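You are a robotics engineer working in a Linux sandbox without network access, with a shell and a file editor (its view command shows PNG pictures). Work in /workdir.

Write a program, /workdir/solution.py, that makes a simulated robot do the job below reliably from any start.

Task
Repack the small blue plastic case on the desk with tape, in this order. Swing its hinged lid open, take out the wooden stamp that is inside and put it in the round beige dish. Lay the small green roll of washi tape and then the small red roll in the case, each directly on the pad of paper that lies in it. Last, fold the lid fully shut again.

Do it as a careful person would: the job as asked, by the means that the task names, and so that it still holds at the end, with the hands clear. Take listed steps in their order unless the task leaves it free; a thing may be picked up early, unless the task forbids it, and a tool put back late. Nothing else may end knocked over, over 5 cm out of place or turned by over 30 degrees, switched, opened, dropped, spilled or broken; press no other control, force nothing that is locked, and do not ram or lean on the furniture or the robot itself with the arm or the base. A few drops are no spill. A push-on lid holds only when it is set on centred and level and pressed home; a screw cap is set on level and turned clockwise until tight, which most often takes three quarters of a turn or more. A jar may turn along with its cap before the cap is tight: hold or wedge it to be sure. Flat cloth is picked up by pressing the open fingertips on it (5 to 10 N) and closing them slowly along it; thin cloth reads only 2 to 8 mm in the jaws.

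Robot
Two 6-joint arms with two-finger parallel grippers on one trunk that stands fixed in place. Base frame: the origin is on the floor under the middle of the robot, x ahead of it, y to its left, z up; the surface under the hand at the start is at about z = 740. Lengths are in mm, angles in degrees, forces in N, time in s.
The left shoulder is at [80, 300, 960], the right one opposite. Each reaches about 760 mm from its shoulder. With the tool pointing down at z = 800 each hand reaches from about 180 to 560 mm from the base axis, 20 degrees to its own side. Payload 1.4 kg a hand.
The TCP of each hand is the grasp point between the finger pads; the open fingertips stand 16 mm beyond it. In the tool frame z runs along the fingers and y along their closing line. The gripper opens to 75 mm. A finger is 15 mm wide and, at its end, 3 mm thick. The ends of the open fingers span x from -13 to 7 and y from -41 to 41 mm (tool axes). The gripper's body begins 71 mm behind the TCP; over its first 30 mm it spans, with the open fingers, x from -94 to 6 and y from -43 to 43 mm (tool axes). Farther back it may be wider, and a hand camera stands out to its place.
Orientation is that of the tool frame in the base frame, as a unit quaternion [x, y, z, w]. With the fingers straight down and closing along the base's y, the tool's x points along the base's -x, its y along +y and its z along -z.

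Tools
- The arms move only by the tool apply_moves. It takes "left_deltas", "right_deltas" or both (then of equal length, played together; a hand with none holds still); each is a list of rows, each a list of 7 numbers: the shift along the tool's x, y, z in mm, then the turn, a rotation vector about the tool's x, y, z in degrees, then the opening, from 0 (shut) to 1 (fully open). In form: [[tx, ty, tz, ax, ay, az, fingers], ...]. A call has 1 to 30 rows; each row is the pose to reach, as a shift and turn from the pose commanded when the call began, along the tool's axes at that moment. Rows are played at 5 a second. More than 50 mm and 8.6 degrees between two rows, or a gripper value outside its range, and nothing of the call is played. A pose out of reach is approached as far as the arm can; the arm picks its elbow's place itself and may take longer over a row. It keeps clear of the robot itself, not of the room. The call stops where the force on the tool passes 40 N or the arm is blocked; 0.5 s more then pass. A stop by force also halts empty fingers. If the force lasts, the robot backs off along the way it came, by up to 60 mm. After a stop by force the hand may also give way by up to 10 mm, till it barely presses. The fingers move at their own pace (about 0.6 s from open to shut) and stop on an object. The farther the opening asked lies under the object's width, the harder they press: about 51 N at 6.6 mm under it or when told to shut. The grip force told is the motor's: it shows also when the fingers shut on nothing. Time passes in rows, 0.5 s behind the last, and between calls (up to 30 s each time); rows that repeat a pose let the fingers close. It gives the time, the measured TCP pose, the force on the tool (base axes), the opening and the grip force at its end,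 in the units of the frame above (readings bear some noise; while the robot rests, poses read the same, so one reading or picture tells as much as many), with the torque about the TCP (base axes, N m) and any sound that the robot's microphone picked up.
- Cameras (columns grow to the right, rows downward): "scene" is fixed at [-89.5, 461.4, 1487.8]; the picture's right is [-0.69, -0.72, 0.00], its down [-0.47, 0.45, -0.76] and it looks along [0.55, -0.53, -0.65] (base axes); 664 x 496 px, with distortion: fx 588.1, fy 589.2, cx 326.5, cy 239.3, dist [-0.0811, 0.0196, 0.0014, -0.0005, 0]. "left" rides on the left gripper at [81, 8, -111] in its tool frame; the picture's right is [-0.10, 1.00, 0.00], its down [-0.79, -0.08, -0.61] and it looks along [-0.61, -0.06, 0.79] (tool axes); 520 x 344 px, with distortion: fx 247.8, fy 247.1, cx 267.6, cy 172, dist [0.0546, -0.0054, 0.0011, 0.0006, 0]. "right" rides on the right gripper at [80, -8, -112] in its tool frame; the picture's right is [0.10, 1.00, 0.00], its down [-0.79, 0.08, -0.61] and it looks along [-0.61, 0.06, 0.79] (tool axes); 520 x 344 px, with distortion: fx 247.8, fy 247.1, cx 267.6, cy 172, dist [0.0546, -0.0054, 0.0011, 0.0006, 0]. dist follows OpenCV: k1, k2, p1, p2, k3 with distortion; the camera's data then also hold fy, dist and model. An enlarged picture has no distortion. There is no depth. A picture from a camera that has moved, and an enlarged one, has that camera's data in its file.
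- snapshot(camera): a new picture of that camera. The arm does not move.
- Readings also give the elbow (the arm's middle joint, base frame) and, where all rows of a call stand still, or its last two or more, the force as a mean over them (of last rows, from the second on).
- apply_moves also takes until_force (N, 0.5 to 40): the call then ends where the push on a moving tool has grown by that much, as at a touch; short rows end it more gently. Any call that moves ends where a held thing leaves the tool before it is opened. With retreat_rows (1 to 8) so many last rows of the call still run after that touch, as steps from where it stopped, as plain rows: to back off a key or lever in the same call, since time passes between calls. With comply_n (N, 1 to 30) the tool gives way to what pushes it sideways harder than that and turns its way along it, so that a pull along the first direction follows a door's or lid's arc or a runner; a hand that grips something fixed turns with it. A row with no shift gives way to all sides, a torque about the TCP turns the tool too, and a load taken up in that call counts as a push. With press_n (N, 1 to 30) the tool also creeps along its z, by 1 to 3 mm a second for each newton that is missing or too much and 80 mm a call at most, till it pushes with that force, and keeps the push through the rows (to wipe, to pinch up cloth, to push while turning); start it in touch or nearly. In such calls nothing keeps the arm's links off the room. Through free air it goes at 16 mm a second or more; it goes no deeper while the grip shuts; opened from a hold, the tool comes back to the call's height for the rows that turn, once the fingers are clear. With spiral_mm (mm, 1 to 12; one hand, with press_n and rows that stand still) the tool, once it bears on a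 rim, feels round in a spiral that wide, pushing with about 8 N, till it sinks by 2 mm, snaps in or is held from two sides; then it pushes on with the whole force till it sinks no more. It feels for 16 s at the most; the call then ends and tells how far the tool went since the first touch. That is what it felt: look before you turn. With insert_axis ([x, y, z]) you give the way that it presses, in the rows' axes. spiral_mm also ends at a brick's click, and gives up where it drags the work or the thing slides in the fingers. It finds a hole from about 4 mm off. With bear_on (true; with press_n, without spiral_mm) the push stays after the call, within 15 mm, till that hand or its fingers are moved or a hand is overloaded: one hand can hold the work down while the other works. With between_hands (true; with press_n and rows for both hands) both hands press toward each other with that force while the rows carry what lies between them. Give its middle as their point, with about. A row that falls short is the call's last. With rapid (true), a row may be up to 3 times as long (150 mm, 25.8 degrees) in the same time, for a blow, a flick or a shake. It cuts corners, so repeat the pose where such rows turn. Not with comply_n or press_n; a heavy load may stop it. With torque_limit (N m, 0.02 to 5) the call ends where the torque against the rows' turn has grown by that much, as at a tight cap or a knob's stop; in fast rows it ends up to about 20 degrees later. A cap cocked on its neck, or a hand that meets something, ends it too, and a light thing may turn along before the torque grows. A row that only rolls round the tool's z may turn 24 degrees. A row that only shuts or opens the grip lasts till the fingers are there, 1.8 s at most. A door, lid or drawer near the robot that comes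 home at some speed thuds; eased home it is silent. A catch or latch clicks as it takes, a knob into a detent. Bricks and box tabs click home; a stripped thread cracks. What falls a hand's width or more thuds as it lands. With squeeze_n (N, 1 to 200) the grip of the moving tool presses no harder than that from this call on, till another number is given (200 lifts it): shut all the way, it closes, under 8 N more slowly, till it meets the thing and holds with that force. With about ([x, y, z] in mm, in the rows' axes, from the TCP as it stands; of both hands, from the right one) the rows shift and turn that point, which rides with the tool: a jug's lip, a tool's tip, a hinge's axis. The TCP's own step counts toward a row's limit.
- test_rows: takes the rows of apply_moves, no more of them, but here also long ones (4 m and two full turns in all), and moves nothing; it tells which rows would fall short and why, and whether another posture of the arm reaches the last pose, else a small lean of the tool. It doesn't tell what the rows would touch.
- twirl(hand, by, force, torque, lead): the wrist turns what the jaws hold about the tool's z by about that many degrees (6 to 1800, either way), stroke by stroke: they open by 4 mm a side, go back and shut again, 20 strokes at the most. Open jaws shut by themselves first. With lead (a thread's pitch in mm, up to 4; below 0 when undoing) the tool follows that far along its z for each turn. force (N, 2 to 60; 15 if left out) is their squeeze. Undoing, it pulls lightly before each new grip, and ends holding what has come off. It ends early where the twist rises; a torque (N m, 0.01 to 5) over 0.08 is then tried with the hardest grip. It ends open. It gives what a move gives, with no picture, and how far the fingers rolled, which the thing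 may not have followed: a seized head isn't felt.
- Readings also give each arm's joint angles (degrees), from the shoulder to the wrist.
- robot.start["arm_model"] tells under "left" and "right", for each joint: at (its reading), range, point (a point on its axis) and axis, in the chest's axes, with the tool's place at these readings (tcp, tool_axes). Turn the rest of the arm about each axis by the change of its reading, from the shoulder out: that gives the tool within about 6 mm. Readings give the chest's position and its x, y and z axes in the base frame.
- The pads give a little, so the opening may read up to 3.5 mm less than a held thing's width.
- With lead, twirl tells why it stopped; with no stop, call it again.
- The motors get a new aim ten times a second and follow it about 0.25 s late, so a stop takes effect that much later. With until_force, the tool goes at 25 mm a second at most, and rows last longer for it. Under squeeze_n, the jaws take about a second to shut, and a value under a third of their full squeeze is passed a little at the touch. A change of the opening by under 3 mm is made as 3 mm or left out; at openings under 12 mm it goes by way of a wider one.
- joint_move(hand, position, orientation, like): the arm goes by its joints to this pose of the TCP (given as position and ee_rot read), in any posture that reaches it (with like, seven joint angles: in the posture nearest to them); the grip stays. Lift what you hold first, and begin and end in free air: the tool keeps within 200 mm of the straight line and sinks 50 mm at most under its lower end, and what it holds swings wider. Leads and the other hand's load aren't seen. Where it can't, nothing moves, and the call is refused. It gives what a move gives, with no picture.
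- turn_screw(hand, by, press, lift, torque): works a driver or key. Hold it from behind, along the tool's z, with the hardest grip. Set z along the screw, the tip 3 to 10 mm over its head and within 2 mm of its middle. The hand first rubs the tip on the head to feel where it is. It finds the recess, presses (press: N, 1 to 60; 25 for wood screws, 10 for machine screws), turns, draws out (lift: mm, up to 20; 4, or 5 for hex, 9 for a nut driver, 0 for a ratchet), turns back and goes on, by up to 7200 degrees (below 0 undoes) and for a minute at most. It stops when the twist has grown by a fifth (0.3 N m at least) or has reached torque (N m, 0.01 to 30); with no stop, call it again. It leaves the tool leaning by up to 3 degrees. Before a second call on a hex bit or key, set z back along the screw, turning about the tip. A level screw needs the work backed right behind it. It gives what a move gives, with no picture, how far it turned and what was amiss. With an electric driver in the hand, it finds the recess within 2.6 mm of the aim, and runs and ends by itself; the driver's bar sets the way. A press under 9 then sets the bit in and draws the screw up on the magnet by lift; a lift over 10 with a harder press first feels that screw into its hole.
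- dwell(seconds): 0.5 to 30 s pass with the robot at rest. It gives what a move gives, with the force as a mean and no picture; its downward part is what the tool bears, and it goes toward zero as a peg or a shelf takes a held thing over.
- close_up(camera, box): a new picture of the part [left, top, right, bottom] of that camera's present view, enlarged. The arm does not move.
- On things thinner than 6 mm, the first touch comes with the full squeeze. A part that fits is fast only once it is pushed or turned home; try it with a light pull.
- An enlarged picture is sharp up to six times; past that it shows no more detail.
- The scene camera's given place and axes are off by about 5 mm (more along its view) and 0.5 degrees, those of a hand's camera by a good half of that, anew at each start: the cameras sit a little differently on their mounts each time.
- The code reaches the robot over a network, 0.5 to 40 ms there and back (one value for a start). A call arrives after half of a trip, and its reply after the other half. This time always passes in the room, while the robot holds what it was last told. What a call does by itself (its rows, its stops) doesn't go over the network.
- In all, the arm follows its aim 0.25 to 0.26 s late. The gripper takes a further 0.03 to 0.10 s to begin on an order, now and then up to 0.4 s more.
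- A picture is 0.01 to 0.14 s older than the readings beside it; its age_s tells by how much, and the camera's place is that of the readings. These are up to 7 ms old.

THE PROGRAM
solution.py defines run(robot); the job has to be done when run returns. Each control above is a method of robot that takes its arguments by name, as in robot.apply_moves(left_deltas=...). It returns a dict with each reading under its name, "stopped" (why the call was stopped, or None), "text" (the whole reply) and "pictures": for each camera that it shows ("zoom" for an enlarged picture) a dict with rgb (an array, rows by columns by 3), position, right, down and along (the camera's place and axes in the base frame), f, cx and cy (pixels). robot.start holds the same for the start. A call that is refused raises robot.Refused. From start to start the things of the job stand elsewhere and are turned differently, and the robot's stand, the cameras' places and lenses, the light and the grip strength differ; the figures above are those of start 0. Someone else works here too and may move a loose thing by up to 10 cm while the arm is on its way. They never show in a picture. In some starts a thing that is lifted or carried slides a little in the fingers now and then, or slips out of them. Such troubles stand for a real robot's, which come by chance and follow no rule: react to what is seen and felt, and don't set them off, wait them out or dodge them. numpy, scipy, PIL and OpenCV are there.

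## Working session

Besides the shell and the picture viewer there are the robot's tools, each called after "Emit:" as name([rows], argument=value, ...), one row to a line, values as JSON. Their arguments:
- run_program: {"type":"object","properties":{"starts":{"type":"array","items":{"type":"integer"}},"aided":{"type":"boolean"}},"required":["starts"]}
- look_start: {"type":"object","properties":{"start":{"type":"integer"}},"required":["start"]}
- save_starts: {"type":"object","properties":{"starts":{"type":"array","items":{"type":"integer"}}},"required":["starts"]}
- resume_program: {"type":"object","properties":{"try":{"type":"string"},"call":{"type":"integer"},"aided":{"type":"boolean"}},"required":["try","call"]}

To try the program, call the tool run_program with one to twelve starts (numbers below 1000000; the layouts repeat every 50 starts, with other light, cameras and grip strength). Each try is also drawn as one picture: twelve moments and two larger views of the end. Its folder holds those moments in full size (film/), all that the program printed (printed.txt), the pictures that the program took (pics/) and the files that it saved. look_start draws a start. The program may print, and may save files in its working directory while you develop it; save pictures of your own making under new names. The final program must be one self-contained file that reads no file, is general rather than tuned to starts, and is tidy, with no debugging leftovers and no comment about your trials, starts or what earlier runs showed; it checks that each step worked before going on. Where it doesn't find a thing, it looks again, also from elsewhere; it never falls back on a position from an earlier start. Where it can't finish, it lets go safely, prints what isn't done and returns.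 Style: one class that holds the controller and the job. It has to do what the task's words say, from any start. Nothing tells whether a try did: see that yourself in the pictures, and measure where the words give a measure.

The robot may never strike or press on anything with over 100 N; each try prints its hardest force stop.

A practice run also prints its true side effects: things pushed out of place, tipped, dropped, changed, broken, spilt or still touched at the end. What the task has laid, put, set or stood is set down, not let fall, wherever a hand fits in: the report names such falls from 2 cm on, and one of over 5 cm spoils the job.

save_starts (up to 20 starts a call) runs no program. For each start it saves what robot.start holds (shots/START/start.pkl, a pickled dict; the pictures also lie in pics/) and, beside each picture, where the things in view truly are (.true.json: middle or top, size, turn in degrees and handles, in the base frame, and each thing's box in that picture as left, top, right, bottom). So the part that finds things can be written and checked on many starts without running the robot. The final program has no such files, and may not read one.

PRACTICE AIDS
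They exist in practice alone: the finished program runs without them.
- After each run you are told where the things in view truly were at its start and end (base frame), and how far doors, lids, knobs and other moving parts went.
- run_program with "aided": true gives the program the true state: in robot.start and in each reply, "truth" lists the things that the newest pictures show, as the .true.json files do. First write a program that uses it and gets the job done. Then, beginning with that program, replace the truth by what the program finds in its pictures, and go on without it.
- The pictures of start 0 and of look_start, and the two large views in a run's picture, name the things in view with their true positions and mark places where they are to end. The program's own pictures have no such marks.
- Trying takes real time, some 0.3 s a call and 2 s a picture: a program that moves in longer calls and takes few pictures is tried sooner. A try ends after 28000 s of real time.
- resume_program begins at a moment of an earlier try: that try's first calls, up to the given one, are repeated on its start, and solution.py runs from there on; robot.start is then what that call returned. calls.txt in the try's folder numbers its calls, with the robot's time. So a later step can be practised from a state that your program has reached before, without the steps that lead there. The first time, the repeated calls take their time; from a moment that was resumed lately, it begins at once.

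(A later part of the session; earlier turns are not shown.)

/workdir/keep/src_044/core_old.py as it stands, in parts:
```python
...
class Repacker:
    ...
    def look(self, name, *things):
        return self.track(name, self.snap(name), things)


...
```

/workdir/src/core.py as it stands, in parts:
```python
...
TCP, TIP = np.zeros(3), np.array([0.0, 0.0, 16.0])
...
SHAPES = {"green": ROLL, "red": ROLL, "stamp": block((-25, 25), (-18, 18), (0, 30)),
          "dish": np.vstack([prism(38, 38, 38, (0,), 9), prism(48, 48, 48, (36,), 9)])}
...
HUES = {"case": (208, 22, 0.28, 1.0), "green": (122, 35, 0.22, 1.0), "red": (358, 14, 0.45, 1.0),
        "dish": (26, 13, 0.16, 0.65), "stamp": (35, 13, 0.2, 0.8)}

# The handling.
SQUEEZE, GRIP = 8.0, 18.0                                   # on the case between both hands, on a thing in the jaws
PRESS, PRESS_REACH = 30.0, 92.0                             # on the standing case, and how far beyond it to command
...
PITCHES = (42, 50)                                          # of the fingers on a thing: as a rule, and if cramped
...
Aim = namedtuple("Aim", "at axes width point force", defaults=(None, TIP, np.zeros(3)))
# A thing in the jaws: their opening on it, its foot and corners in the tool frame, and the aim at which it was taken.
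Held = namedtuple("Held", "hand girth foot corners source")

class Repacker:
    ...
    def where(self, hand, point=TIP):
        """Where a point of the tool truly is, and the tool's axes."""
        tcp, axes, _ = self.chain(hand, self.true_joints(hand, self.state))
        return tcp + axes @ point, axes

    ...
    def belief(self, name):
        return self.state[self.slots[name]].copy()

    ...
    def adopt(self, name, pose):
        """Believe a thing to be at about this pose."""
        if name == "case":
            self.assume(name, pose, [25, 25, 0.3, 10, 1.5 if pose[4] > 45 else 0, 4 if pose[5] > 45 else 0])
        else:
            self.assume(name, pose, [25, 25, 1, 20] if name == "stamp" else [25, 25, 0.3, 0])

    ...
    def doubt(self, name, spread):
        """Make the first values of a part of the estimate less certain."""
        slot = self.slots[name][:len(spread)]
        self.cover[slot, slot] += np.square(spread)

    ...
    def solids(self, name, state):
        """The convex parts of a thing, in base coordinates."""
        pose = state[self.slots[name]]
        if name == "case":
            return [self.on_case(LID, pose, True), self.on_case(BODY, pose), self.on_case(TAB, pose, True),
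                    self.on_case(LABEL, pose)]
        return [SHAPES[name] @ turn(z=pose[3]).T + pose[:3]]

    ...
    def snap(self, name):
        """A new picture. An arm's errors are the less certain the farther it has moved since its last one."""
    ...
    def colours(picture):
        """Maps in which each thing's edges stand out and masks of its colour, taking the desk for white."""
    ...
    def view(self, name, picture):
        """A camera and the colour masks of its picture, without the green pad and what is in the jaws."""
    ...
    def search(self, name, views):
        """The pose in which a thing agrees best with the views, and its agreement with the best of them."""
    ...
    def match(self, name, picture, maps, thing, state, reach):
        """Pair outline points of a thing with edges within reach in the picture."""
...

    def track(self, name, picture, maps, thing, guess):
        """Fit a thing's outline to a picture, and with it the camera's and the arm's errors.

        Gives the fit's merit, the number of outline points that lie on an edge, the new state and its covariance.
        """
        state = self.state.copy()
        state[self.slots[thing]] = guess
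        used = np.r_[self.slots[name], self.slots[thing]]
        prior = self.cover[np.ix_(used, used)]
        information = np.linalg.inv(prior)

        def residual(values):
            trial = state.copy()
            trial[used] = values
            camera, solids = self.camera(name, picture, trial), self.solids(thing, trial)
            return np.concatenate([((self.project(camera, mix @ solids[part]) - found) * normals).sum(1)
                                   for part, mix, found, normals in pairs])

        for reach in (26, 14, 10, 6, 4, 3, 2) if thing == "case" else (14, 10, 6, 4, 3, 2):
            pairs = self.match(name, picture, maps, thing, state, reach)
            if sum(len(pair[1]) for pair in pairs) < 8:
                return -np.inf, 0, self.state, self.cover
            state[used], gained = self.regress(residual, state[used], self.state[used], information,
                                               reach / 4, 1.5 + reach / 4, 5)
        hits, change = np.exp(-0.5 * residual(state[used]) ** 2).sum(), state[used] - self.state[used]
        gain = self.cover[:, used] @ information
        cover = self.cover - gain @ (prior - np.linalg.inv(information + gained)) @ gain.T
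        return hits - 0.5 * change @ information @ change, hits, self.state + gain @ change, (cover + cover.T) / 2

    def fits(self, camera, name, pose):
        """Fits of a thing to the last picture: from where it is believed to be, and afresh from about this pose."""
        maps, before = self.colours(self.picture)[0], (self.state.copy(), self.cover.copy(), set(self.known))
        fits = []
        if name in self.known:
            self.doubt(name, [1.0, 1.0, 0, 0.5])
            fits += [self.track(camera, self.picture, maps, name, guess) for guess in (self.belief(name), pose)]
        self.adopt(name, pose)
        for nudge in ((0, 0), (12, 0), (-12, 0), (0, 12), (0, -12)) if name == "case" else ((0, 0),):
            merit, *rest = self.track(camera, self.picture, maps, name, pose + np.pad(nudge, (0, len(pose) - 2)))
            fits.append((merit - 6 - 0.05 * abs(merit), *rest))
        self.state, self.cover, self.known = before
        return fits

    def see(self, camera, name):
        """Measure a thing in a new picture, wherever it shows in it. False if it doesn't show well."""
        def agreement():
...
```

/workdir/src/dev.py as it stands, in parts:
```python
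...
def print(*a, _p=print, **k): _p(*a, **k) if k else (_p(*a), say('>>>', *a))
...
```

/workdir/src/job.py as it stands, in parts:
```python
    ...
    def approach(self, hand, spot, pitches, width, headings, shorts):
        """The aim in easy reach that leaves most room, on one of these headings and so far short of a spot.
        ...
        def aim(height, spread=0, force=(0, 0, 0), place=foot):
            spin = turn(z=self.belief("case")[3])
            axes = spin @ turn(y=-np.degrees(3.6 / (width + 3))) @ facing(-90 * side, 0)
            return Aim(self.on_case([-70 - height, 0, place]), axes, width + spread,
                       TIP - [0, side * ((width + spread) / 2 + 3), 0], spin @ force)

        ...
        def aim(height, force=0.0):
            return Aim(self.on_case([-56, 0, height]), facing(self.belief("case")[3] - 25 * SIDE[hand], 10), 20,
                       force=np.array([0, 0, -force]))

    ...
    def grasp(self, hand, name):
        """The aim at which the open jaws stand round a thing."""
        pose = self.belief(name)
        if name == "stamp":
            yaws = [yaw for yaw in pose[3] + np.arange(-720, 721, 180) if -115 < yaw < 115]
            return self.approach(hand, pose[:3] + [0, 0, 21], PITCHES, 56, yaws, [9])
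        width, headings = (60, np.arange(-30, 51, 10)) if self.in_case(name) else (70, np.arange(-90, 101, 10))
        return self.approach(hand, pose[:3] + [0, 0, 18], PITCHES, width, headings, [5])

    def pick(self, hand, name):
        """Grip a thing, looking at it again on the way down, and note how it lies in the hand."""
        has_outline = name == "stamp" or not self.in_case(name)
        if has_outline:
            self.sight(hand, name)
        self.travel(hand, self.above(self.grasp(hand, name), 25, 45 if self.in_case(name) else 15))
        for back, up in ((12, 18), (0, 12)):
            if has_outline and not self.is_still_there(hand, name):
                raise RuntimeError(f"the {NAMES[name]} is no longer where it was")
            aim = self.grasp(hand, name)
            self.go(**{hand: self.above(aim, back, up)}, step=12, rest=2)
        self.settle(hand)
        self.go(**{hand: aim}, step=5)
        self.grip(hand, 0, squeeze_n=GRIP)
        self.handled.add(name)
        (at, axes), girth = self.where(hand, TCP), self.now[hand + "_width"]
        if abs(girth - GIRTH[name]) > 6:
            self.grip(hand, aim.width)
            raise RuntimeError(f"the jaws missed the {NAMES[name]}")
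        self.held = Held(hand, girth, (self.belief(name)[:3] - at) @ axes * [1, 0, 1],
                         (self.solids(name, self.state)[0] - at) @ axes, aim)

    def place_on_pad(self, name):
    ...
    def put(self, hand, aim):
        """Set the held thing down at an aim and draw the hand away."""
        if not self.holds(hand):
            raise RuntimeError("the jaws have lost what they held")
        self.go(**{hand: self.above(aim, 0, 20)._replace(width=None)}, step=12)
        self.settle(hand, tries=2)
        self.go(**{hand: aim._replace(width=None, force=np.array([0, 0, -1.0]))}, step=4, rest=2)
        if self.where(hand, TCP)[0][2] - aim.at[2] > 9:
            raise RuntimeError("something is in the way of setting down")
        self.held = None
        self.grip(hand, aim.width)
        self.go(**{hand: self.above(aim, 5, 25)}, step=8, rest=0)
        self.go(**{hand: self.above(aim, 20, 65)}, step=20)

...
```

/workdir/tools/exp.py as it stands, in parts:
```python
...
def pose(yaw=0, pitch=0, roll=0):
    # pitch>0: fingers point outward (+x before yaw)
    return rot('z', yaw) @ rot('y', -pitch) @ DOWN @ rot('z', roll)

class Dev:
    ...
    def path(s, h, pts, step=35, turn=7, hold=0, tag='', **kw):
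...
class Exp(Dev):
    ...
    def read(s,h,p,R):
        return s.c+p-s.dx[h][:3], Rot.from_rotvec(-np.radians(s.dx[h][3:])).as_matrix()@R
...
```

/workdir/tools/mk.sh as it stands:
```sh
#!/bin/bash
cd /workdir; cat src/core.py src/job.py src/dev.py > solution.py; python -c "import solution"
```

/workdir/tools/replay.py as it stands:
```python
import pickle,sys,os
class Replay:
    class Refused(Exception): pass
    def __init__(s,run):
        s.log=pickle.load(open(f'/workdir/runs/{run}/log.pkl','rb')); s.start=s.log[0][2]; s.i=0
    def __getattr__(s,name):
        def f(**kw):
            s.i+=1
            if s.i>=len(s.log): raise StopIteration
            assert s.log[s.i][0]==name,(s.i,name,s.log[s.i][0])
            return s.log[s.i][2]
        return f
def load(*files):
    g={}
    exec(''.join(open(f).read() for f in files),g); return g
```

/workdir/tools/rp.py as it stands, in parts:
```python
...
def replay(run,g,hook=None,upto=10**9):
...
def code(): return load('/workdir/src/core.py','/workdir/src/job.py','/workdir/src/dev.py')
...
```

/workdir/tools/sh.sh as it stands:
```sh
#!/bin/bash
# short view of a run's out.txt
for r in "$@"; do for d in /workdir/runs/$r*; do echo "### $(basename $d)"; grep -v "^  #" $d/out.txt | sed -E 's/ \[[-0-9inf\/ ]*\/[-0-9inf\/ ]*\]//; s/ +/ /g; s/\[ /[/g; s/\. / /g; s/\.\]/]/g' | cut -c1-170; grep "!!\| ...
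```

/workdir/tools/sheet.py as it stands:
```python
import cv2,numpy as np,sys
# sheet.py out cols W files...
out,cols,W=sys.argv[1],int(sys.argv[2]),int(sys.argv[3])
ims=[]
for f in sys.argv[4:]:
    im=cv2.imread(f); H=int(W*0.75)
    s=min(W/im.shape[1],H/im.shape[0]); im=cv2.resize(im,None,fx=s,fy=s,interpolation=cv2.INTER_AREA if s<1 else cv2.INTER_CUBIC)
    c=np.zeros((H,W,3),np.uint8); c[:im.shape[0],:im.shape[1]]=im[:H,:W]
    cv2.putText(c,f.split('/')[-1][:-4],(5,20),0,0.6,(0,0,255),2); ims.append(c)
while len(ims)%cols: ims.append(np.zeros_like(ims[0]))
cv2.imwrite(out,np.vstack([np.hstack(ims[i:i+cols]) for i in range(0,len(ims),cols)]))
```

```bash
cd /workdir && ls runs/046_start59/ | head -80; python tools/sheet.py /workdir/view/s.jpg 3 640 runs/046_start59/v075* runs/046_start59/v076* runs/046_start59/v078* runs/046_start59/v080* runs/046_start59/v085* runs/046_start59/v087*; tools/sh.sh 046_start59 | head -40
```

```text
calls.txt
events.pkl
film
film.png
log.pkl
out.txt
pics
printed.txt
solution.py
v014_left_case.jpg
v016_left_case.jpg
v018_right_case.jpg
v020_right_case.jpg
v022_left_case.jpg
v023_right_case.jpg
v029_left_case.jpg
v030_right_case.jpg
v033_left_case.jpg
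v035_left_case.jpg
v048_left_case.jpg
v051_left_case.jpg
v052_right_case.jpg
v059_left_case.jpg
v060_right_case.jpg
v063_left_case.jpg
v072_left_case.jpg
v075_left_case.jpg
v076_left_stamp.jpg
v078_left_stamp.jpg
v080_left_stamp.jpg
v085_left_dish.jpg
v087_left_dish.jpg
v089_left_dish.jpg
v097_left_dish.jpg
v099_left_dish.jpg
v106_left_dish.jpg
v108_left_dish.jpg
v115_left_dish.jpg
v117_left_dish.jpg
v124_left_dish.jpg
v126_left_dish.jpg
v133_left_dish.jpg
v135_left_dish.jpg
v142_left_dish.jpg
v144_left_dish.jpg
v151_left_dish.jpg
v153_left_dish.jpg
### 046_start59
#3 spy case ok 0.95 [453.6 63 740 3 0 0 ] dpiv [-6.5 -3.2 0 ] dtab [-6.3 -10.9 0 ] lid -0.0
#6 spy dish ok 0.82 [391.1 273.5 740 0 ] d [-5.9 -6.5 0 ] yaw -35.0 tilt 0
#9 spy green ok 0.75 [509.3 -105.8 740 0 ] d [-0.7 -5.8 0 ] yaw 38.0 tilt 0
#12 spy red ok 0.91 [417.3 -109.6 740 0 ] d [1.3 -2.6 0 ] yaw -38.0 tilt 0
#14 see l case ok 0.64>0.85 [478 59.6 740 -5.1 0 0 ] dpiv [17.7 -16.8 0 ] dtab [18.3 -3.7 0 ] lid -0.0
#16 see l case ok 0.84>0.94 [478.2 68.1 740 -1.2 0 -0 ] dpiv [18.1 -3.3 0 ] dtab [18.2 -0.3 0 ] lid -0.0
#18 see r case ok 0.80>0.83 [472.7 60.8 740 -2.3 0 -0 ] dpiv [12.6 -12.1 0 ] dtab [12.7 -6.1 0 ] lid -0.0
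#20 see r case ok 0.91>0.94 [472.6 60.4 740 -2 0 -0 ] dpiv [12.6 -12.1 0 ] dtab [12.7 -6.9 0 ] lid -0.0
== stand_case
#22 see l case ok 0.93>0.86 [472.2 60 740 -2.2 0 -0 ] dpiv [12.2 -12.7 0 ] dtab [12.3 -7.2 0 ] lid -0.0
#23 see r case ok 0.94>0.87 [471.1 59.9 740 -2.2 0 -0 ] dpiv [11.1 -12.9 0 ] dtab [11.2 -7.2 0 ] lid -0.0
#29 see l case ok 0.75>0.73 [299.8 54.4 740 3.3 89.7 -0 ] dpiv [13.5 -8.3 0.3] dtab [12.9 -8.2 0.3] lid -0.0
#30 see r case ok 0.71>0.71 [299.7 54.9 740 2.5 89.7 -0 ] dpiv [13.6 -9.6 0.2] dtab [12.9 -9.5 0.2] lid -0.0
== pry 29 2
#33 see l case ok 0.60>0.59 [300.1 54.5 740 2.4 89.7 -0 ] dpiv [14 -10.2 0.2] dtab [13.3 -10.2 0.2] lid -0.0
#35 see l case ok 0.63>0.62 [301 54.4 740 2.6 89.7 -0 ] dpiv [14.9 -9.9 0.2] dtab [14.2 -9.9 0.2] lid -0.0
#48 see l case ok 0.52>0.59 [299.6 53.4 740 2.2 89.8 2.6] dpiv [12.5 -11.7 0.2] dtab [12.6 -11.4 0 ] lid 2.6
== lay_case
#51 see l case ok 0.77>0.75 [299.8 52.9 740 2.6 89.7 2.6] dpiv [12.7 -11.3 0.2] dtab [12.7 -11 0.1] lid 2.6
#52 see r case ok 0.78>0.76 [299.1 53.8 740 2.4 89.7 2.6] dpiv [12 -10.8 0.3] dtab [12 -10.5 0.1] lid 2.6
#59 see l case ok 0.94>0.93 [458.3 62.6 740 -0.1 -0 2.6] dpiv [12.3 -15.5 -0 ] dtab [11.5 -9.3 -0.3] lid 2.6
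#60 see r case ok 0.92>0.83 [458.9 62.1 740 0.2 -0 2.6] dpiv [12.9 -15.7 -0 ] dtab [12.1 -10.1 -0.3] lid 2.6
== raise_lid left
#63 see l case ok 0.78>0.73 [458.4 62.2 740 0.4 -0 2.6] dpiv [12.4 -15.4 -0 ] dtab [11.6 -10.3 -0.3] lid 2.6
#72 see l case ok 0.95>0.89 [437.6 69.8 740 1 -0 90.7] dpiv [-16.4 -8 0 ] dtab [-13.6 -8 -0 ] lid 89.9
== stow left stamp
== pick left stamp
== sight left stamp
#75 see l case ok 0.95>0.93 [436.6 69.3 740 1 -0 91.3] dpiv [-17.4 -8.4 0 ] dtab [-13 -8.3 -0 ] lid 89.9
#76 see l stamp ok 0.85>0.84 [485.9 74 756 -4.8] d [-7.1 -4 0 ] yaw -177.0 tilt 0
#78 see l stamp ok 0.84>0.82 [487.3 73.9 755.9 -3.1] d [-5.7 -4.1 -0.1] yaw -177.0 tilt 0
#80 see l stamp ok 0.90>0.79 [488.2 73.8 755.7 -2.4] d [-4.8 -4.2 -0.3] yaw -177.0 tilt 0
== sight left dish
#85 see l dish ok 0.57>0.57 [398.3 274.3 740 0 ] d [1.3 -5.7 -0 ] yaw -35.0 tilt 0
#87 see l dish ok 0.73>0.81 [417.6 270.3 739.9 0 ] d [20.6 -9.7 -0.1] yaw -35.0 tilt 0
== sight left dish
#89 see l dish ok 0.60>0.59 [417.5 271.3 739.9 0 ] d [20.5 -8.7 -0.1] yaw -35.0 tilt 0
== put left
>>> Trying to put the stamp in the dish: something is in the way of setting down
```

View /workdir/view/s.jpg

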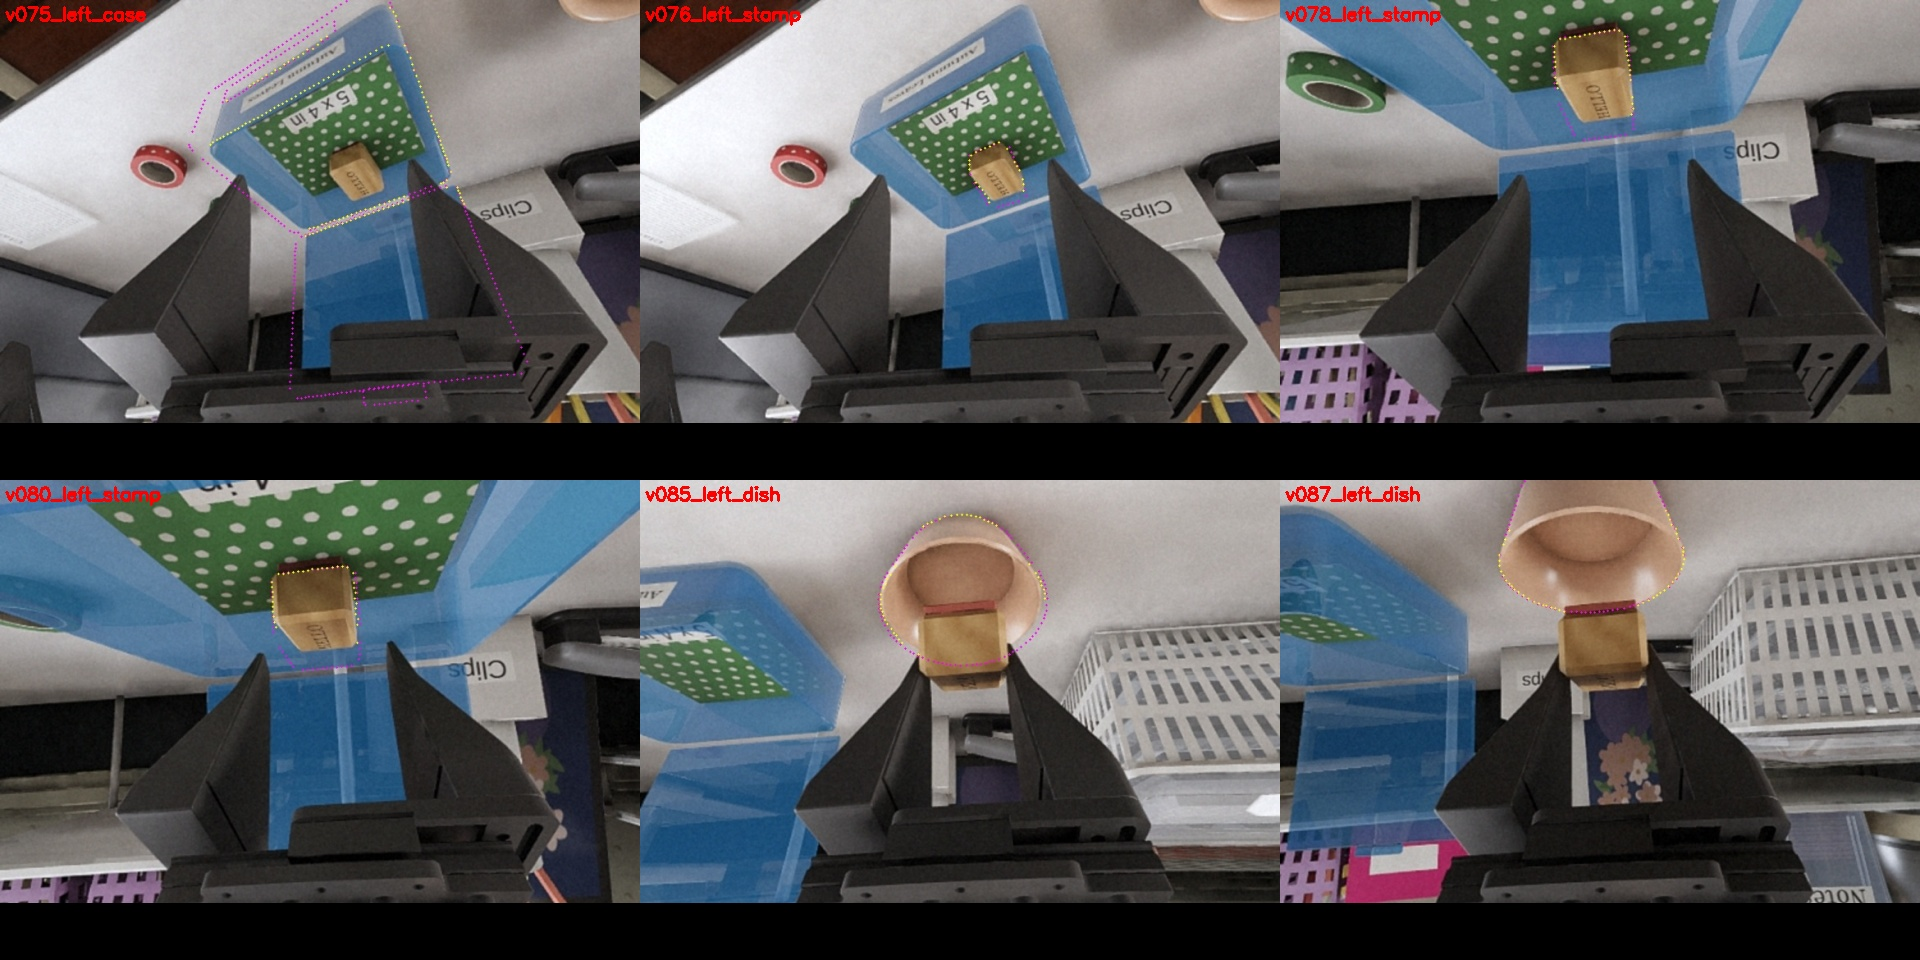

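```bash
cd /workdir && grep -E "^#(63|72|75|76|78|80|85|87) " runs/046_start59/out.txt | cut -c1-260; python tools/sheet.py /workdir/view/s.jpg 2 900 runs/046_start59/v072* runs/046_start59/v063*; cat tools/rp.py; grep -h "see l case" runs/043_start9/out.txt | sed -E 's/ +/ /g' | cut -c1-220 | sed -n 9,14p
```

```text
#63 see l case ok 0.78>0.73 [160/160 160/160 85/86 81/82 47/48 159/160 88/89 153/153 153/153 81/83 109/110 38/39 127/127 78/79] [458.4  62.2 740.    0.4  -0.    2.6] dpiv [ 12.4 -15.4  -0. ] dtab [ 11.6 -10.3  -0.3] lid 2.6
#72 see l case ok 0.95>0.89 [124/129 93/95 94/95 75/76 113/113 76/77 97/102] [437.6  69.8 740.    1.   -0.   90.7] dpiv [-16.4  -8.    0. ] dtab [-13.6  -8.   -0. ] lid 89.9
#75 see l case ok 0.95>0.93 [128/129 128/129 120/121 120/121 128/129 120/121 120/121] [436.6  69.3 740.    1.   -0.   91.3] dpiv [-17.4  -8.4   0. ] dtab [-13.   -8.3  -0. ] lid 89.9
#76 see l stamp ok 0.85>0.84 [13/13 13/13 14/14] [485.9  74.  756.   -4.8] d [-7.1 -4.   0. ] yaw -177.0 tilt 0
#78 see l stamp ok 0.84>0.82 [23/23 23/23 29/29] [487.3  73.9 755.9  -3.1] d [-5.7 -4.1 -0.1] yaw -177.0 tilt 0
#80 see l stamp ok 0.90>0.79 [23/24 23/23 24/24] [488.2  73.8 755.7  -2.4] d [-4.8 -4.2 -0.3] yaw -177.0 tilt 0
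#85 see l dish ok 0.57>0.57 [15/16 15/15 16/17] [398.3 274.3 740.    0. ] d [ 1.3 -5.7 -0. ] yaw -35.0 tilt 0
#87 see l dish ok 0.73>0.81 [22/24 22/24 37/42] [417.6 270.3 739.9   0. ] d [20.6 -9.7 -0.1] yaw -35.0 tilt 0
# rp.py run [dir] : replay a run's vision events through the present code; overlays in /tmp/rp/run
import sys,os,shutil,glob; sys.path.insert(0,'/workdir/tools')
from replay import *
def replay(run,g,hook=None,upto=10**9):
    run=os.path.basename(glob.glob(f'/workdir/runs/{run}*')[0]); out='/tmp/rp/'+run
    shutil.rmtree(out,ignore_errors=True); os.makedirs(out); os.chdir(out)
    r=Replay(run); d=g['Dev'](r)
    for name,a,k,n,(j,s,w) in pickle.load(open(f'/workdir/runs/{run}/events.pkl','rb')):
        if n>=upto: break
        r.i=d.robot.n=n; d.robot.log=r.log[:n+1]; d.joints,d.sent,d.width=j,s,w
        d.now=[x[2] for x in r.log[:n+1] if x[0]!='snapshot' and 'left_width' in x[2]][-1]
        if hook is None or not hook(d,name,a,n): getattr(d,name)(*a,**k)
    return d
def code(): return load('/workdir/src/core.py','/workdir/src/job.py','/workdir/src/dev.py')
if __name__=='__main__':
    g=code()
    for run in sys.argv[1:]:
        replay(run,g); print(run); print(open('out.txt').read())
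#57 see l case ok 0.92>0.91 [107/107 107/107 107/107 108/108 77/78 107/107 106/106 79/79 92/92 93/93 55/55 69/70 92/92 93/93] [460.6 61. 740. -0.3 -0. 2.6] dpiv [ 12.6 -16.3 -0. ] dtab [11.8 -8.7 -0.3] lid 2.6
#61 see l case ok 0.78>0.74 [155/155 155/155 100/101 154/155 154/155 154/155 101/101 150/151 150/151 93/94 122/123 115/116 148/149 90/91] [460.7 60.1 740. 0.5 -0. 2.6] dpiv [ 12.7 -16.3 -0. ] dtab [ 11.9 -10.6 -0.3] lid 
#71 see l case ok 0.92>0.98 [196/196 196/196 196/196 98/100 116/116 196/196 89/94] [464.8 64. 740. 0.7 0. 91.2] dpiv [ 10.8 -12.1 -0. ] dtab [ 12.8 -12.1 -0.1] lid 90.3
#74 see l case ok 0.98>0.98 [190/190 190/190 191/191 92/93 113/113 191/191 191/191] [464.7 63.9 740. 0.7 0. 91.3] dpiv [ 10.7 -12.2 -0. ] dtab [ 13.1 -12.2 -0.1] lid 90.3
#137 see l case ok 0.98>0.98 [176/177 176/177 83/83 78/78 101/102 83/83 92/97] [464.8 62. 740.1 1. 0. 91.6] dpiv [ 10.8 -13.7 0.1] dtab [ 14. -13.6 0. ] lid 90.4
#144 see l case ok 0.92>0.93 [142/143 142/143 142/143 68/69 96/97 142/143 142/143 81/81 128/129 128/129 64/64 89/90 129/129 128/129] [466.8 63.3 740.1 1. 0. 2.6] dpiv [ 12.8 -12.5 0.1] dtab [12. -8. -0.2] lid 2.6
```

View /workdir/view/s.jpg

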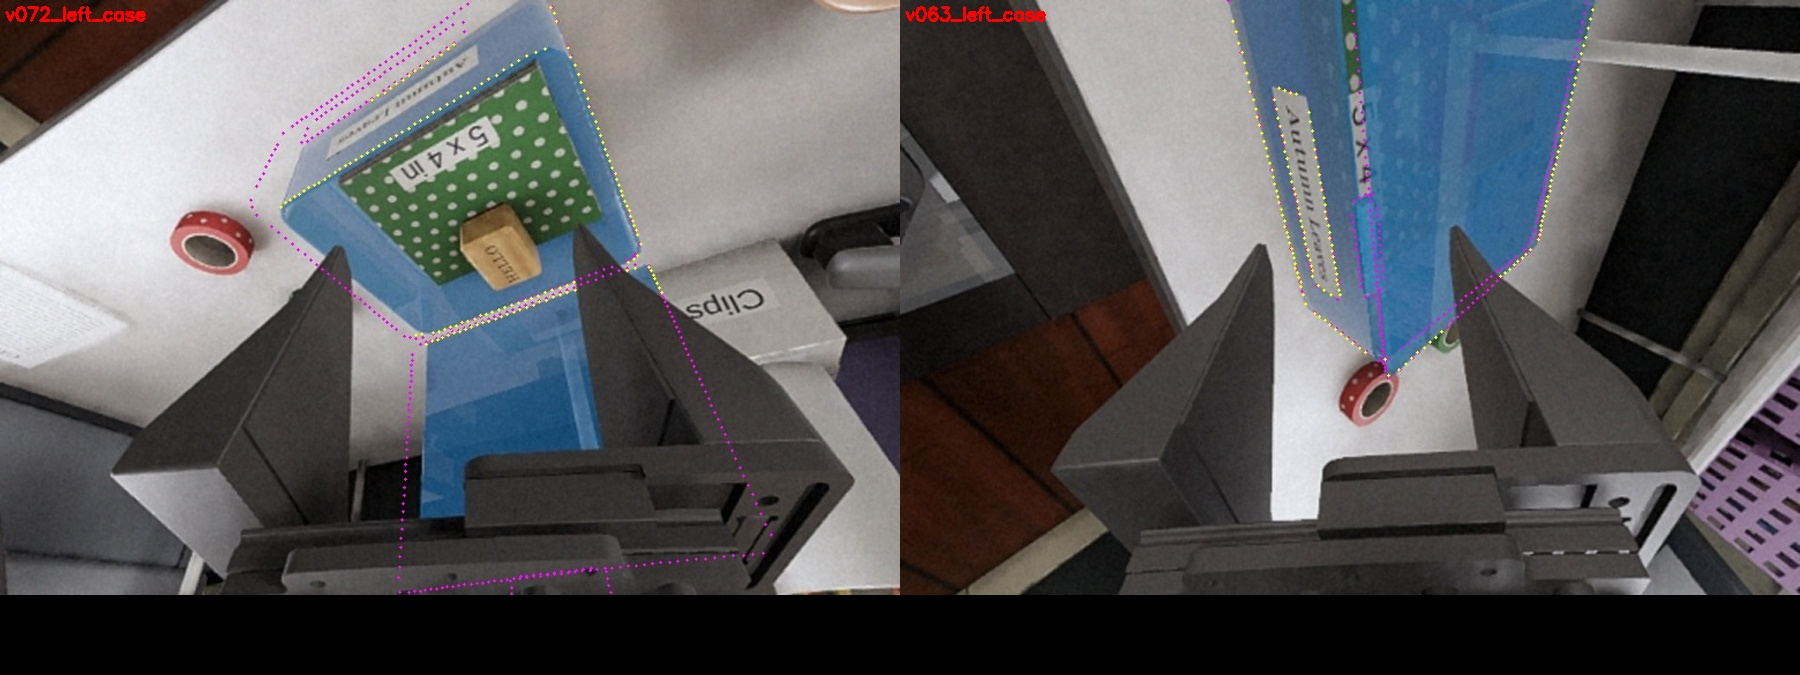

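```bash
cd /workdir && cat > /tmp/t1.py <<'EOF'
import sys; sys.path.insert(0,'/workdir/tools')
import rp, numpy as np, re
src=open('/workdir/src/core.py').read()
src=src.replace('def track(self, name, picture, maps, thing, guess):','def track(self, name, picture, maps, thing, guess, top=99):')
src=src.replace('''            pairs = self.match(name, picture, maps, thing, state, reach)
''','''            if reach > top: continue
            pairs = self.match(name, picture, maps, thing, state, reach)
''')
open('/tmp/core_v.py','w').write(src)
from replay import load
g=load('/tmp/core_v.py','/workdir/src/job.py','/workdir/src/dev.py')
def hook(d,name,a,n):
    if name=='see' and n==71:
        d.merits=[]
        i,k=d.robot.r.i,d.robot.n
        st=(d.state.copy(),d.cover.copy(),dict(d.seen_at))
        pic=d.snap(a[0]); pose,score=d.search('case',[d.view(a[0],pic)]); maps=d.colours(pic)[0]
        print('belief',d.belief('case'),'pose',pose,score, 'sd arm', np.sqrt(np.diag(d.cover))[d.slots['left']].round(2))
        for top in (26,14,10,6,4):
            for gs in (d.belief('case'),pose):
                m,h,s,c=d.track(a[0],pic,maps,'case',gs,top); print(top,round(m),round(h),s[d.slots['case']],(s-d.state)[d.slots['left']])
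        sys.exit()
rp.replay('046_start59',g,hook)
EOF
python /tmp/t1.py 2>&1 | tail -20
```

```text
belief [458.4  62.2 740.    0.4  -0.   90. ] pose [467.3  65.  740.    1.9  -0.   90. ] 0.9523213253708341 sd arm [0.7 0.5 0.9 0.9 0.6 0.8 0.5 0.5 0.5 0.3 0.3 0.3]
26 124 129 [437.6  69.8 740.    1.   -0.   90.7] [ 0.   0.3  1.2  0.6 -0.3  0.1  0.   0.1  0.  -0.1  0.1 -0.1]
26 93 95 [478.5  62.2 740.    0.8  -0.   84.4] [ 0.  -0.1 -0.4 -0.3  0.2 -0.   0.  -0.  -0.   0.  -0.1  0. ]
14 108 109 [446.6  66.4 740.    1.1  -0.   90.2] [-0.   0.1  0.4  0.5 -0.2  0.1 -0.   0.   0.  -0.   0.1 -0. ]
14 191 191 [463.6  64.8 740.    1.1  -0.   90.3] [ 0.   0.   0.1  0.1 -0.   0.   0.   0.   0.  -0.   0.  -0. ]
10 74 76 [446.5  70.2 740.    4.   -0.   89.7] [ 0.1  0.2  0.6  0.6 -0.1  0.   0.   0.   0.  -0.1  0.1 -0. ]
10 190 190 [463.6  64.8 740.    1.1  -0.   90.4] [ 0.   0.   0.1  0.1 -0.   0.   0.   0.   0.  -0.   0.  -0. ]
6 112 113 [450.8  65.1 740.    1.1  -0.   90. ] [-0.   0.   0.1  0.3 -0.1  0.  -0.   0.   0.  -0.   0.  -0. ]
6 191 191 [463.6  64.8 740.    1.1  -0.   90.4] [ 0.   0.   0.1  0.1 -0.   0.   0.   0.   0.  -0.   0.  -0. ]
4 190 190 [463.6  64.9 740.    1.1  -0.   90.5] [ 0.   0.   0.1  0.1 -0.   0.   0.   0.   0.  -0.   0.  -0. ]
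4 191 191 [463.6  64.8 740.    1.1  -0.   90.4] [ 0.   0.   0.1  0.1 -0.   0.   0.   0.   0.  -0.   0.  -0. ]
```

```bash
cd /workdir && nproc && python - <<'EOF'
import re
p='src/core.py'; s=open(p).read()
s=s.replace('''    def track(self, name, picture, maps, thing, guess):
        """Fit a thing's outline to a picture, and with it the camera's and the arm's errors.
''','''    def track(self, name, picture, maps, thing, guess, widest):
        """Fit a thing's outline to a picture's edges, at first to those this wide off, and with it the arm's errors.
''')
s=s.replace('''        for reach in (26, 14, 10, 6, 4, 3, 2) if thing == "case" else (14, 10, 6, 4, 3, 2):
''','''        for reach in REACHES[REACHES.index(widest):]:
''')
old=s[s.index("        maps, before = self.colours(self.picture)[0], (self.state.copy(), self.cover.copy(), set(self.known))"):s.index("        self.state, self.cover, self.known = before")]
new='''        maps, before = self.colours(self.picture)[0], (self.state.copy(), self.cover.copy(), set(self.known))
        widths, fits = (26, 14, 6) if name == "case" else (14, 6), []
        if name in self.known:
            self.doubt(name, [1.0, 1.0, 0, 0.5])
            fits += [self.track(camera, self.picture, maps, name, *start)
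                     for start in product((self.belief(name), pose), widths)]
        self.adopt(name, pose)
        starts = [(pose, widest) for widest in widths]
        if name == "case":
            starts += [(pose + sign * 12 * unit, 26) for unit in np.eye(6)[:2] for sign in (1, -1)]
        for start in starts:
            merit, *rest = self.track(camera, self.picture, maps, name, *start)
            fits.append((merit - 6 - 0.05 * abs(merit), *rest))
'''
s=s.replace(old,new)
s=s.replace('''# The handling.
''','''REACHES = (26, 14, 10, 6, 4, 3, 2)                          # pixels within which an outline seeks edges, step by step

# The handling.
''').replace('''"stamp": (35, 13, 0.2, 0.8)}

REACHES''','''"stamp": (35, 13, 0.2, 0.8)}
REACHES''')
open(p,'w').write(s)
EOF
cat > /tmp/t2.py <<'EOF'
import sys,os,glob,time; sys.path.insert(0,'/workdir/tools')
os.environ['OMP_NUM_THREADS']='1'; os.environ['OPENBLAS_NUM_THREADS']='1'
import rp, numpy as np, cv2
cv2.setNumThreads(1)
from multiprocessing import Pool
def one(run):
    g=rp.code(); out=[]
    D=g['Dev']; base=D.track
    def track(s,*a):
        r=base(s,*a); s.tr.append((a[3],a[5],r[0])); return r
    D.track=track
    def hook(d,name,a,n):
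        if name!='see': return
        d.tr=[]; d.see(*a)
        if d.tr:
            top=26 if a[1]=='case' else 14
            old=max(m for _,w,m in d.tr if w==top); best={w:max(m for _,ww,m in d.tr if ww==w) for w in {w for _,w,_ in d.tr}}
            out.append((run,n,a,old,best))
        return True
    try: rp.replay(run,g,hook)
    except Exception as e: print(run,'ERR',repr(e))
    return out
runs=[os.path.basename(r) for p in sys.argv[1:] for r in sorted(glob.glob(f'/workdir/runs/{p}*'))]
t=time.time()
with Pool(os.cpu_count()) as P: R=sum(P.map(one,runs,1),[])
print(len(R),'sees',time.time()-t)
for run,n,a,old,best in R:
    new=max(best.values())
    if new>old*1.15+3: print(run,n,a,round(old),{w:round(m) for w,m in best.items()})
EOF
timeout 570 python /tmp/t2.py 046 045
```

```text
2
```

```bash
cd /workdir && mkdir -p /tmp/v1 && cp src/core.py src/job.py src/dev.py /tmp/v1/ && sed -i "s#g=rp.code(); out=\[\]#from replay import load; g=load('/tmp/v1/core.py','/tmp/v1/job.py','/tmp/v1/dev.py'); out=[]#" /tmp/t2.py && python - <<'EOF'
s=open('/tmp/t2.py').read()
s=s.replace("""    return out
runs""","""    for run,n,a,old,best in out:
        if max(best.values())>old*1.15+3: print(run,n,a,round(old),{w:round(m) for w,m in best.items()},flush=True)
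    print('done',run,len(out),flush=True)
    return out
runs""")
s=s[:s.index("for run,n,a,old,best in R")]
open('/tmp/t2.py','w').write(s)
EOF
nohup python /tmp/t2.py 046 045 > /tmp/t2.log 2>&1 &
sleep 240; cat /tmp/t2.log
```

```text
046_start58 143 ('right', 'case') 85 {26: 85, 14: 141, 6: 141}
done 046_start58 39
046_start52 154 ('left', 'case') 82 {26: 82, 14: 119, 6: 120}
done 046_start52 40
046_start59 71 ('left', 'case') 112 {26: 112, 14: 191, 6: 192}
046_start59 77 ('left', 'stamp') 28 {14: 28, 6: 36}
done 046_start59 38
046_start61 159 ('left', 'case') 95 {26: 95, 14: 143, 6: 143}
done 046_start61 42
done 046_start62 41
046_start63 158 ('left', 'case') 95 {26: 95, 14: 147, 6: 147}
done 046_start63 45
done 046_start64 39
done 046_start65 43
```

```bash
cd /workdir && sleep 120; cat /tmp/t2.log | tail -22; tools/sh.sh 046_start65 | sed -n 9,50p | cut -c1-130; python - <<'EOF'
import glob,re
E=[]
for f in sorted(glob.glob('/workdir/runs/04[3-6]*/out.txt')):
    L=open(f).read().split('\n')
    for i,l in enumerate(L):
        if l.startswith('== put right'):
            prev=None
            for m in L[i+1:i+8]:
                w=re.search(r' w ([0-9.]+)',m)
                if w and float(w[1])>52: break
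                prev=m
            e=re.search(r'err \[(.*?)\]',prev)
            if e: E.append([float(x) for x in e[1].split()])
import numpy as np
E=np.array(E); print(len(E)); print(np.percentile(E,[0,5,50,95,100],axis=0).round(1))
EOF
```

```text
done 046_start58 39
046_start52 154 ('left', 'case') 82 {26: 82, 14: 119, 6: 120}
done 046_start52 40
046_start59 71 ('left', 'case') 112 {26: 112, 14: 191, 6: 192}
046_start59 77 ('left', 'stamp') 28 {14: 28, 6: 36}
done 046_start59 38
046_start61 159 ('left', 'case') 95 {26: 95, 14: 143, 6: 143}
done 046_start61 42
done 046_start62 41
046_start63 158 ('left', 'case') 95 {26: 95, 14: 147, 6: 147}
done 046_start63 45
done 046_start64 39
done 046_start65 43
done 045_start50 39
045_start51 147 ('left', 'case') 92 {26: 92, 14: 125, 6: 125}
done 045_start51 39
done 045_start52 24
045_start53 169 ('left', 'case') 97 {26: 97, 14: 148, 6: 148}
done 045_start53 46
045_start54 71 ('right', 'case') 107 {26: 107, 14: 106, 6: 164}
045_start54 79 ('left', 'case') 104 {26: 104, 14: 155, 6: 155}
done 045_start54 42
#20 see r case ok 0.92>0.94 [408.8 24.1 740 0.3 0 0 ] dpiv [-1.2 4.4 -0 ] dtab [-1.2 3.8 -0 ] lid -0.0
== stand_case
#22 see l case ok 0.93>0.85 [408.2 24 740 0.3 0 0 ] dpiv [-1.8 4.4 -0 ] dtab [-1.8 3.5 -0 ] lid -0.0
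#23 see r case ok 0.93>0.84 [407.5 24.2 740 0.2 0 0 ] dpiv [-2.5 4.5 -0 ] dtab [-2.5 3.9 -0 ] lid -0.0
#30 see l case ok 0.71>0.70 [248.6 23.3 740 1 90.2 -0 ] dpiv [-0.5 5.5 -0.2] dtab [0 5.5 -0.2] lid -0.0
#31 see r case ok 0.71>0.71 [247.3 23.2 740 0 90.2 -0 ] dpiv [-1.7 3.3 -0.1] dtab [-1.3 3.3 -0.2] lid -0.0
== pry 29 2
#34 see l case ok 0.66>0.68 [247.3 22.7 740 0 90.2 -0 ] dpiv [-1.7 2.8 -0.2] dtab [-1.2 2.8 -0.2] lid -0.0
#36 see l case ok 0.65>0.65 [248.4 22.8 740 0.2 90.2 -0 ] dpiv [-0.6 3.2 -0.2] dtab [-0.1 3.2 -0.2] lid -0.0
#48 see l case ok 0.67>0.68 [247.5 21.9 740 -0 90.2 -0 ] dpiv [-1.5 1.8 -0.2] dtab [-0.9 1.8 -0.2] lid -0.0
== pry 22 4
#52 see l case ok 0.68>0.68 [247.7 21.2 740 -0.2 90.3 -0 ] dpiv [-1.4 0.8 -0.2] dtab [-0.7 0.8 -0.3] lid -0.0
#54 see l case ok 0.68>0.68 [247.3 21.1 740 -0.2 90.3 -0 ] dpiv [-1.7 0.6 -0.3] dtab [-0.9 0.6 -0.3] lid -0.0
#67 see l case ok 0.56>0.62 [248.5 21.1 740 -0 90.3 2.6] dpiv [-0.5 1.1 -0.3] dtab [0.1 1 -0.6] lid 2.6
== lay_case
#70 see l case ok 0.72>0.72 [247.8 21.4 740 0.3 90.3 2.6] dpiv [-1.2 2 -0.3] dtab [-0.7 2 -0.6] lid 2.6
#71 see r case ok 0.74>0.73 [247.1 22.1 740 0 90.3 2.6] dpiv [-1.9 2.2 -0.2] dtab [-1.5 2.2 -0.5] lid 2.6
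#78 see l case ok 0.93>0.83 [395.3 23 740 -2 0 2.6] dpiv [-1.8 1.5 -0 ] dtab [-2.5 1.6 -0.3] lid 2.6
#79 see r case ok 0.93>0.92 [396.4 22.7 740 -2 0 2.6] dpiv [-0.6 1.2 -0 ] dtab [-1.3 1.3 -0.3] lid 2.6
== raise_lid left
#82 see l case ok 0.81>0.75 [395.7 23.2 740 -1.8 0 2.6] dpiv [-1.4 2 0 ] dtab [-2.1 1.6 -0.3] lid 2.6
#91 see l case ok 0.85>0.78 [402 25.2 740 -2.2 0 90.3] dpiv [-2 3.4 -0 ] dtab [-1.1 3.3 -0 ] lid 89.7
== stow left stamp
== pick left stamp
== sight left stamp
#94 see l case ok 0.96>0.79 [402.2 25.6 740 -2.2 0 90.2] dpiv [-1.8 3.8 -0 ] dtab [-1.4 3.8 -0 ] lid 89.7
#95 see l stamp ok 0.89>0.88 [443.6 21.9 755.9 -5.1] d [-0.4 2.9 -0.1] yaw 178.0 tilt 0
#97 see l stamp ok 0.89>0.89 [444.4 22.9 756 -3.9] d [0.4 3.9 -0 ] yaw 178.0 tilt 0
#99 see l stamp ok 0.90>0.88 [444.9 22.7 755.9 -3.6] d [0.9 3.7 -0.1] yaw 178.0 tilt 0
== sight left dish
#104 see l dish ok 0.75>0.77 [418.9 215.1 739.9 -0 ] d [0.9 6.1 -0.1] yaw -1.0 tilt 0
#106 see l dish ok 0.88>0.87 [419 214.5 739.9 -0 ] d [1 5.5 -0.1] yaw -1.0 tilt 0
== put left
== sight left dish
#114 see l dish ok 0.91>0.91 [419.1 214.8 739.9 -0 ] d [-0.9 5.8 -0.1] yaw -3.0 tilt 0
== stow right green
== pick right green
== sight right green
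#118 spy green FAIL 0.25 [0 0 0 0] d [-298 228 -740] yaw 104.0 tilt 0
#120 see r green FAIL 0.00>0.00 [] [0 0 0 0] d [-298 228 -740] yaw 104.0 tilt 0
#123 spy green FAIL 0.26 [0 0 0 0] d [-298 228 -740] yaw 104.0 tilt 0
#125 see r green ok 0.87>0.88 [289 -230.1 740 0 ] d [-9 -2.1 -0 ] yaw 104.0 tilt 0
63
[[-4.5 -4.  -1.5]
 [-3.8 -3.5 -1.5]
 [-2.2 -1.6  0. ]
 [-0.7  0.1  0.9]
 [ 2.9  3.   7.7]]
```

```bash
cd /workdir && python - <<'EOF'
p='src/job.py'; s=open(p).read()
s=s.replace("return self.approach(hand, pose[:3] + [0, 0, 21], PITCHES, 56, yaws, [9])","return self.approach(hand, pose[:3] + [0, 0, 24], PITCHES, 56, yaws, [4])")
s=s.replace('''                         (self.solids(name, self.state)[0] - at) @ axes, aim)
''','''                         (self.solids(name, self.state)[0] - at) @ axes, aim, 0.55 * np.ptp(SHAPES[name][:, 2]))
''')
s=s.replace('''        """Set the held thing down at an aim and draw the hand away."""
''','''        """Set the held thing down at an aim and draw the hand away.

        A touch too high up calls for a new look. If it recurs, the thing has slid in the jaws and is resting.
        """
''')
s=s.replace('''        if self.where(hand, TCP)[0][2] - aim.at[2] > 9:
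            raise''','''        if self.where(hand, TCP)[0][2] - aim.at[2] > self.held.slack:
            self.held = self.held._replace(slack=self.held.slack + 5)
            raise''')
open(p,'w').write(s)
p='src/core.py'; s=open(p).read()
s=s.replace('''# A thing in the jaws: their opening on it, its foot and corners in the tool frame, and the aim at which it was taken.
Held = namedtuple("Held", "hand girth foot corners source")''','''# A thing in the jaws: their opening on it, its foot and corners in the tool frame, the aim at which it was taken, and
# by how much it may touch down too high.
Held = namedtuple("Held", "hand girth foot corners source slack")''')
open(p,'w').write(s)
EOF
tail -12 /tmp/t2.log; pkill -f t2.py; tools/mk.sh; awk 'length>120' src/core.py src/job.py
```

```text
done 046_start65 43
done 045_start50 39
045_start51 147 ('left', 'case') 92 {26: 92, 14: 125, 6: 125}
done 045_start51 39
done 045_start52 24
045_start53 169 ('left', 'case') 97 {26: 97, 14: 148, 6: 148}
done 045_start53 46
045_start54 71 ('right', 'case') 107 {26: 107, 14: 106, 6: 164}
045_start54 79 ('left', 'case') 104 {26: 104, 14: 155, 6: 155}
done 045_start54 42
045_start55 144 ('left', 'case') 89 {26: 89, 14: 124, 6: 125}
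done 045_start55 39
```

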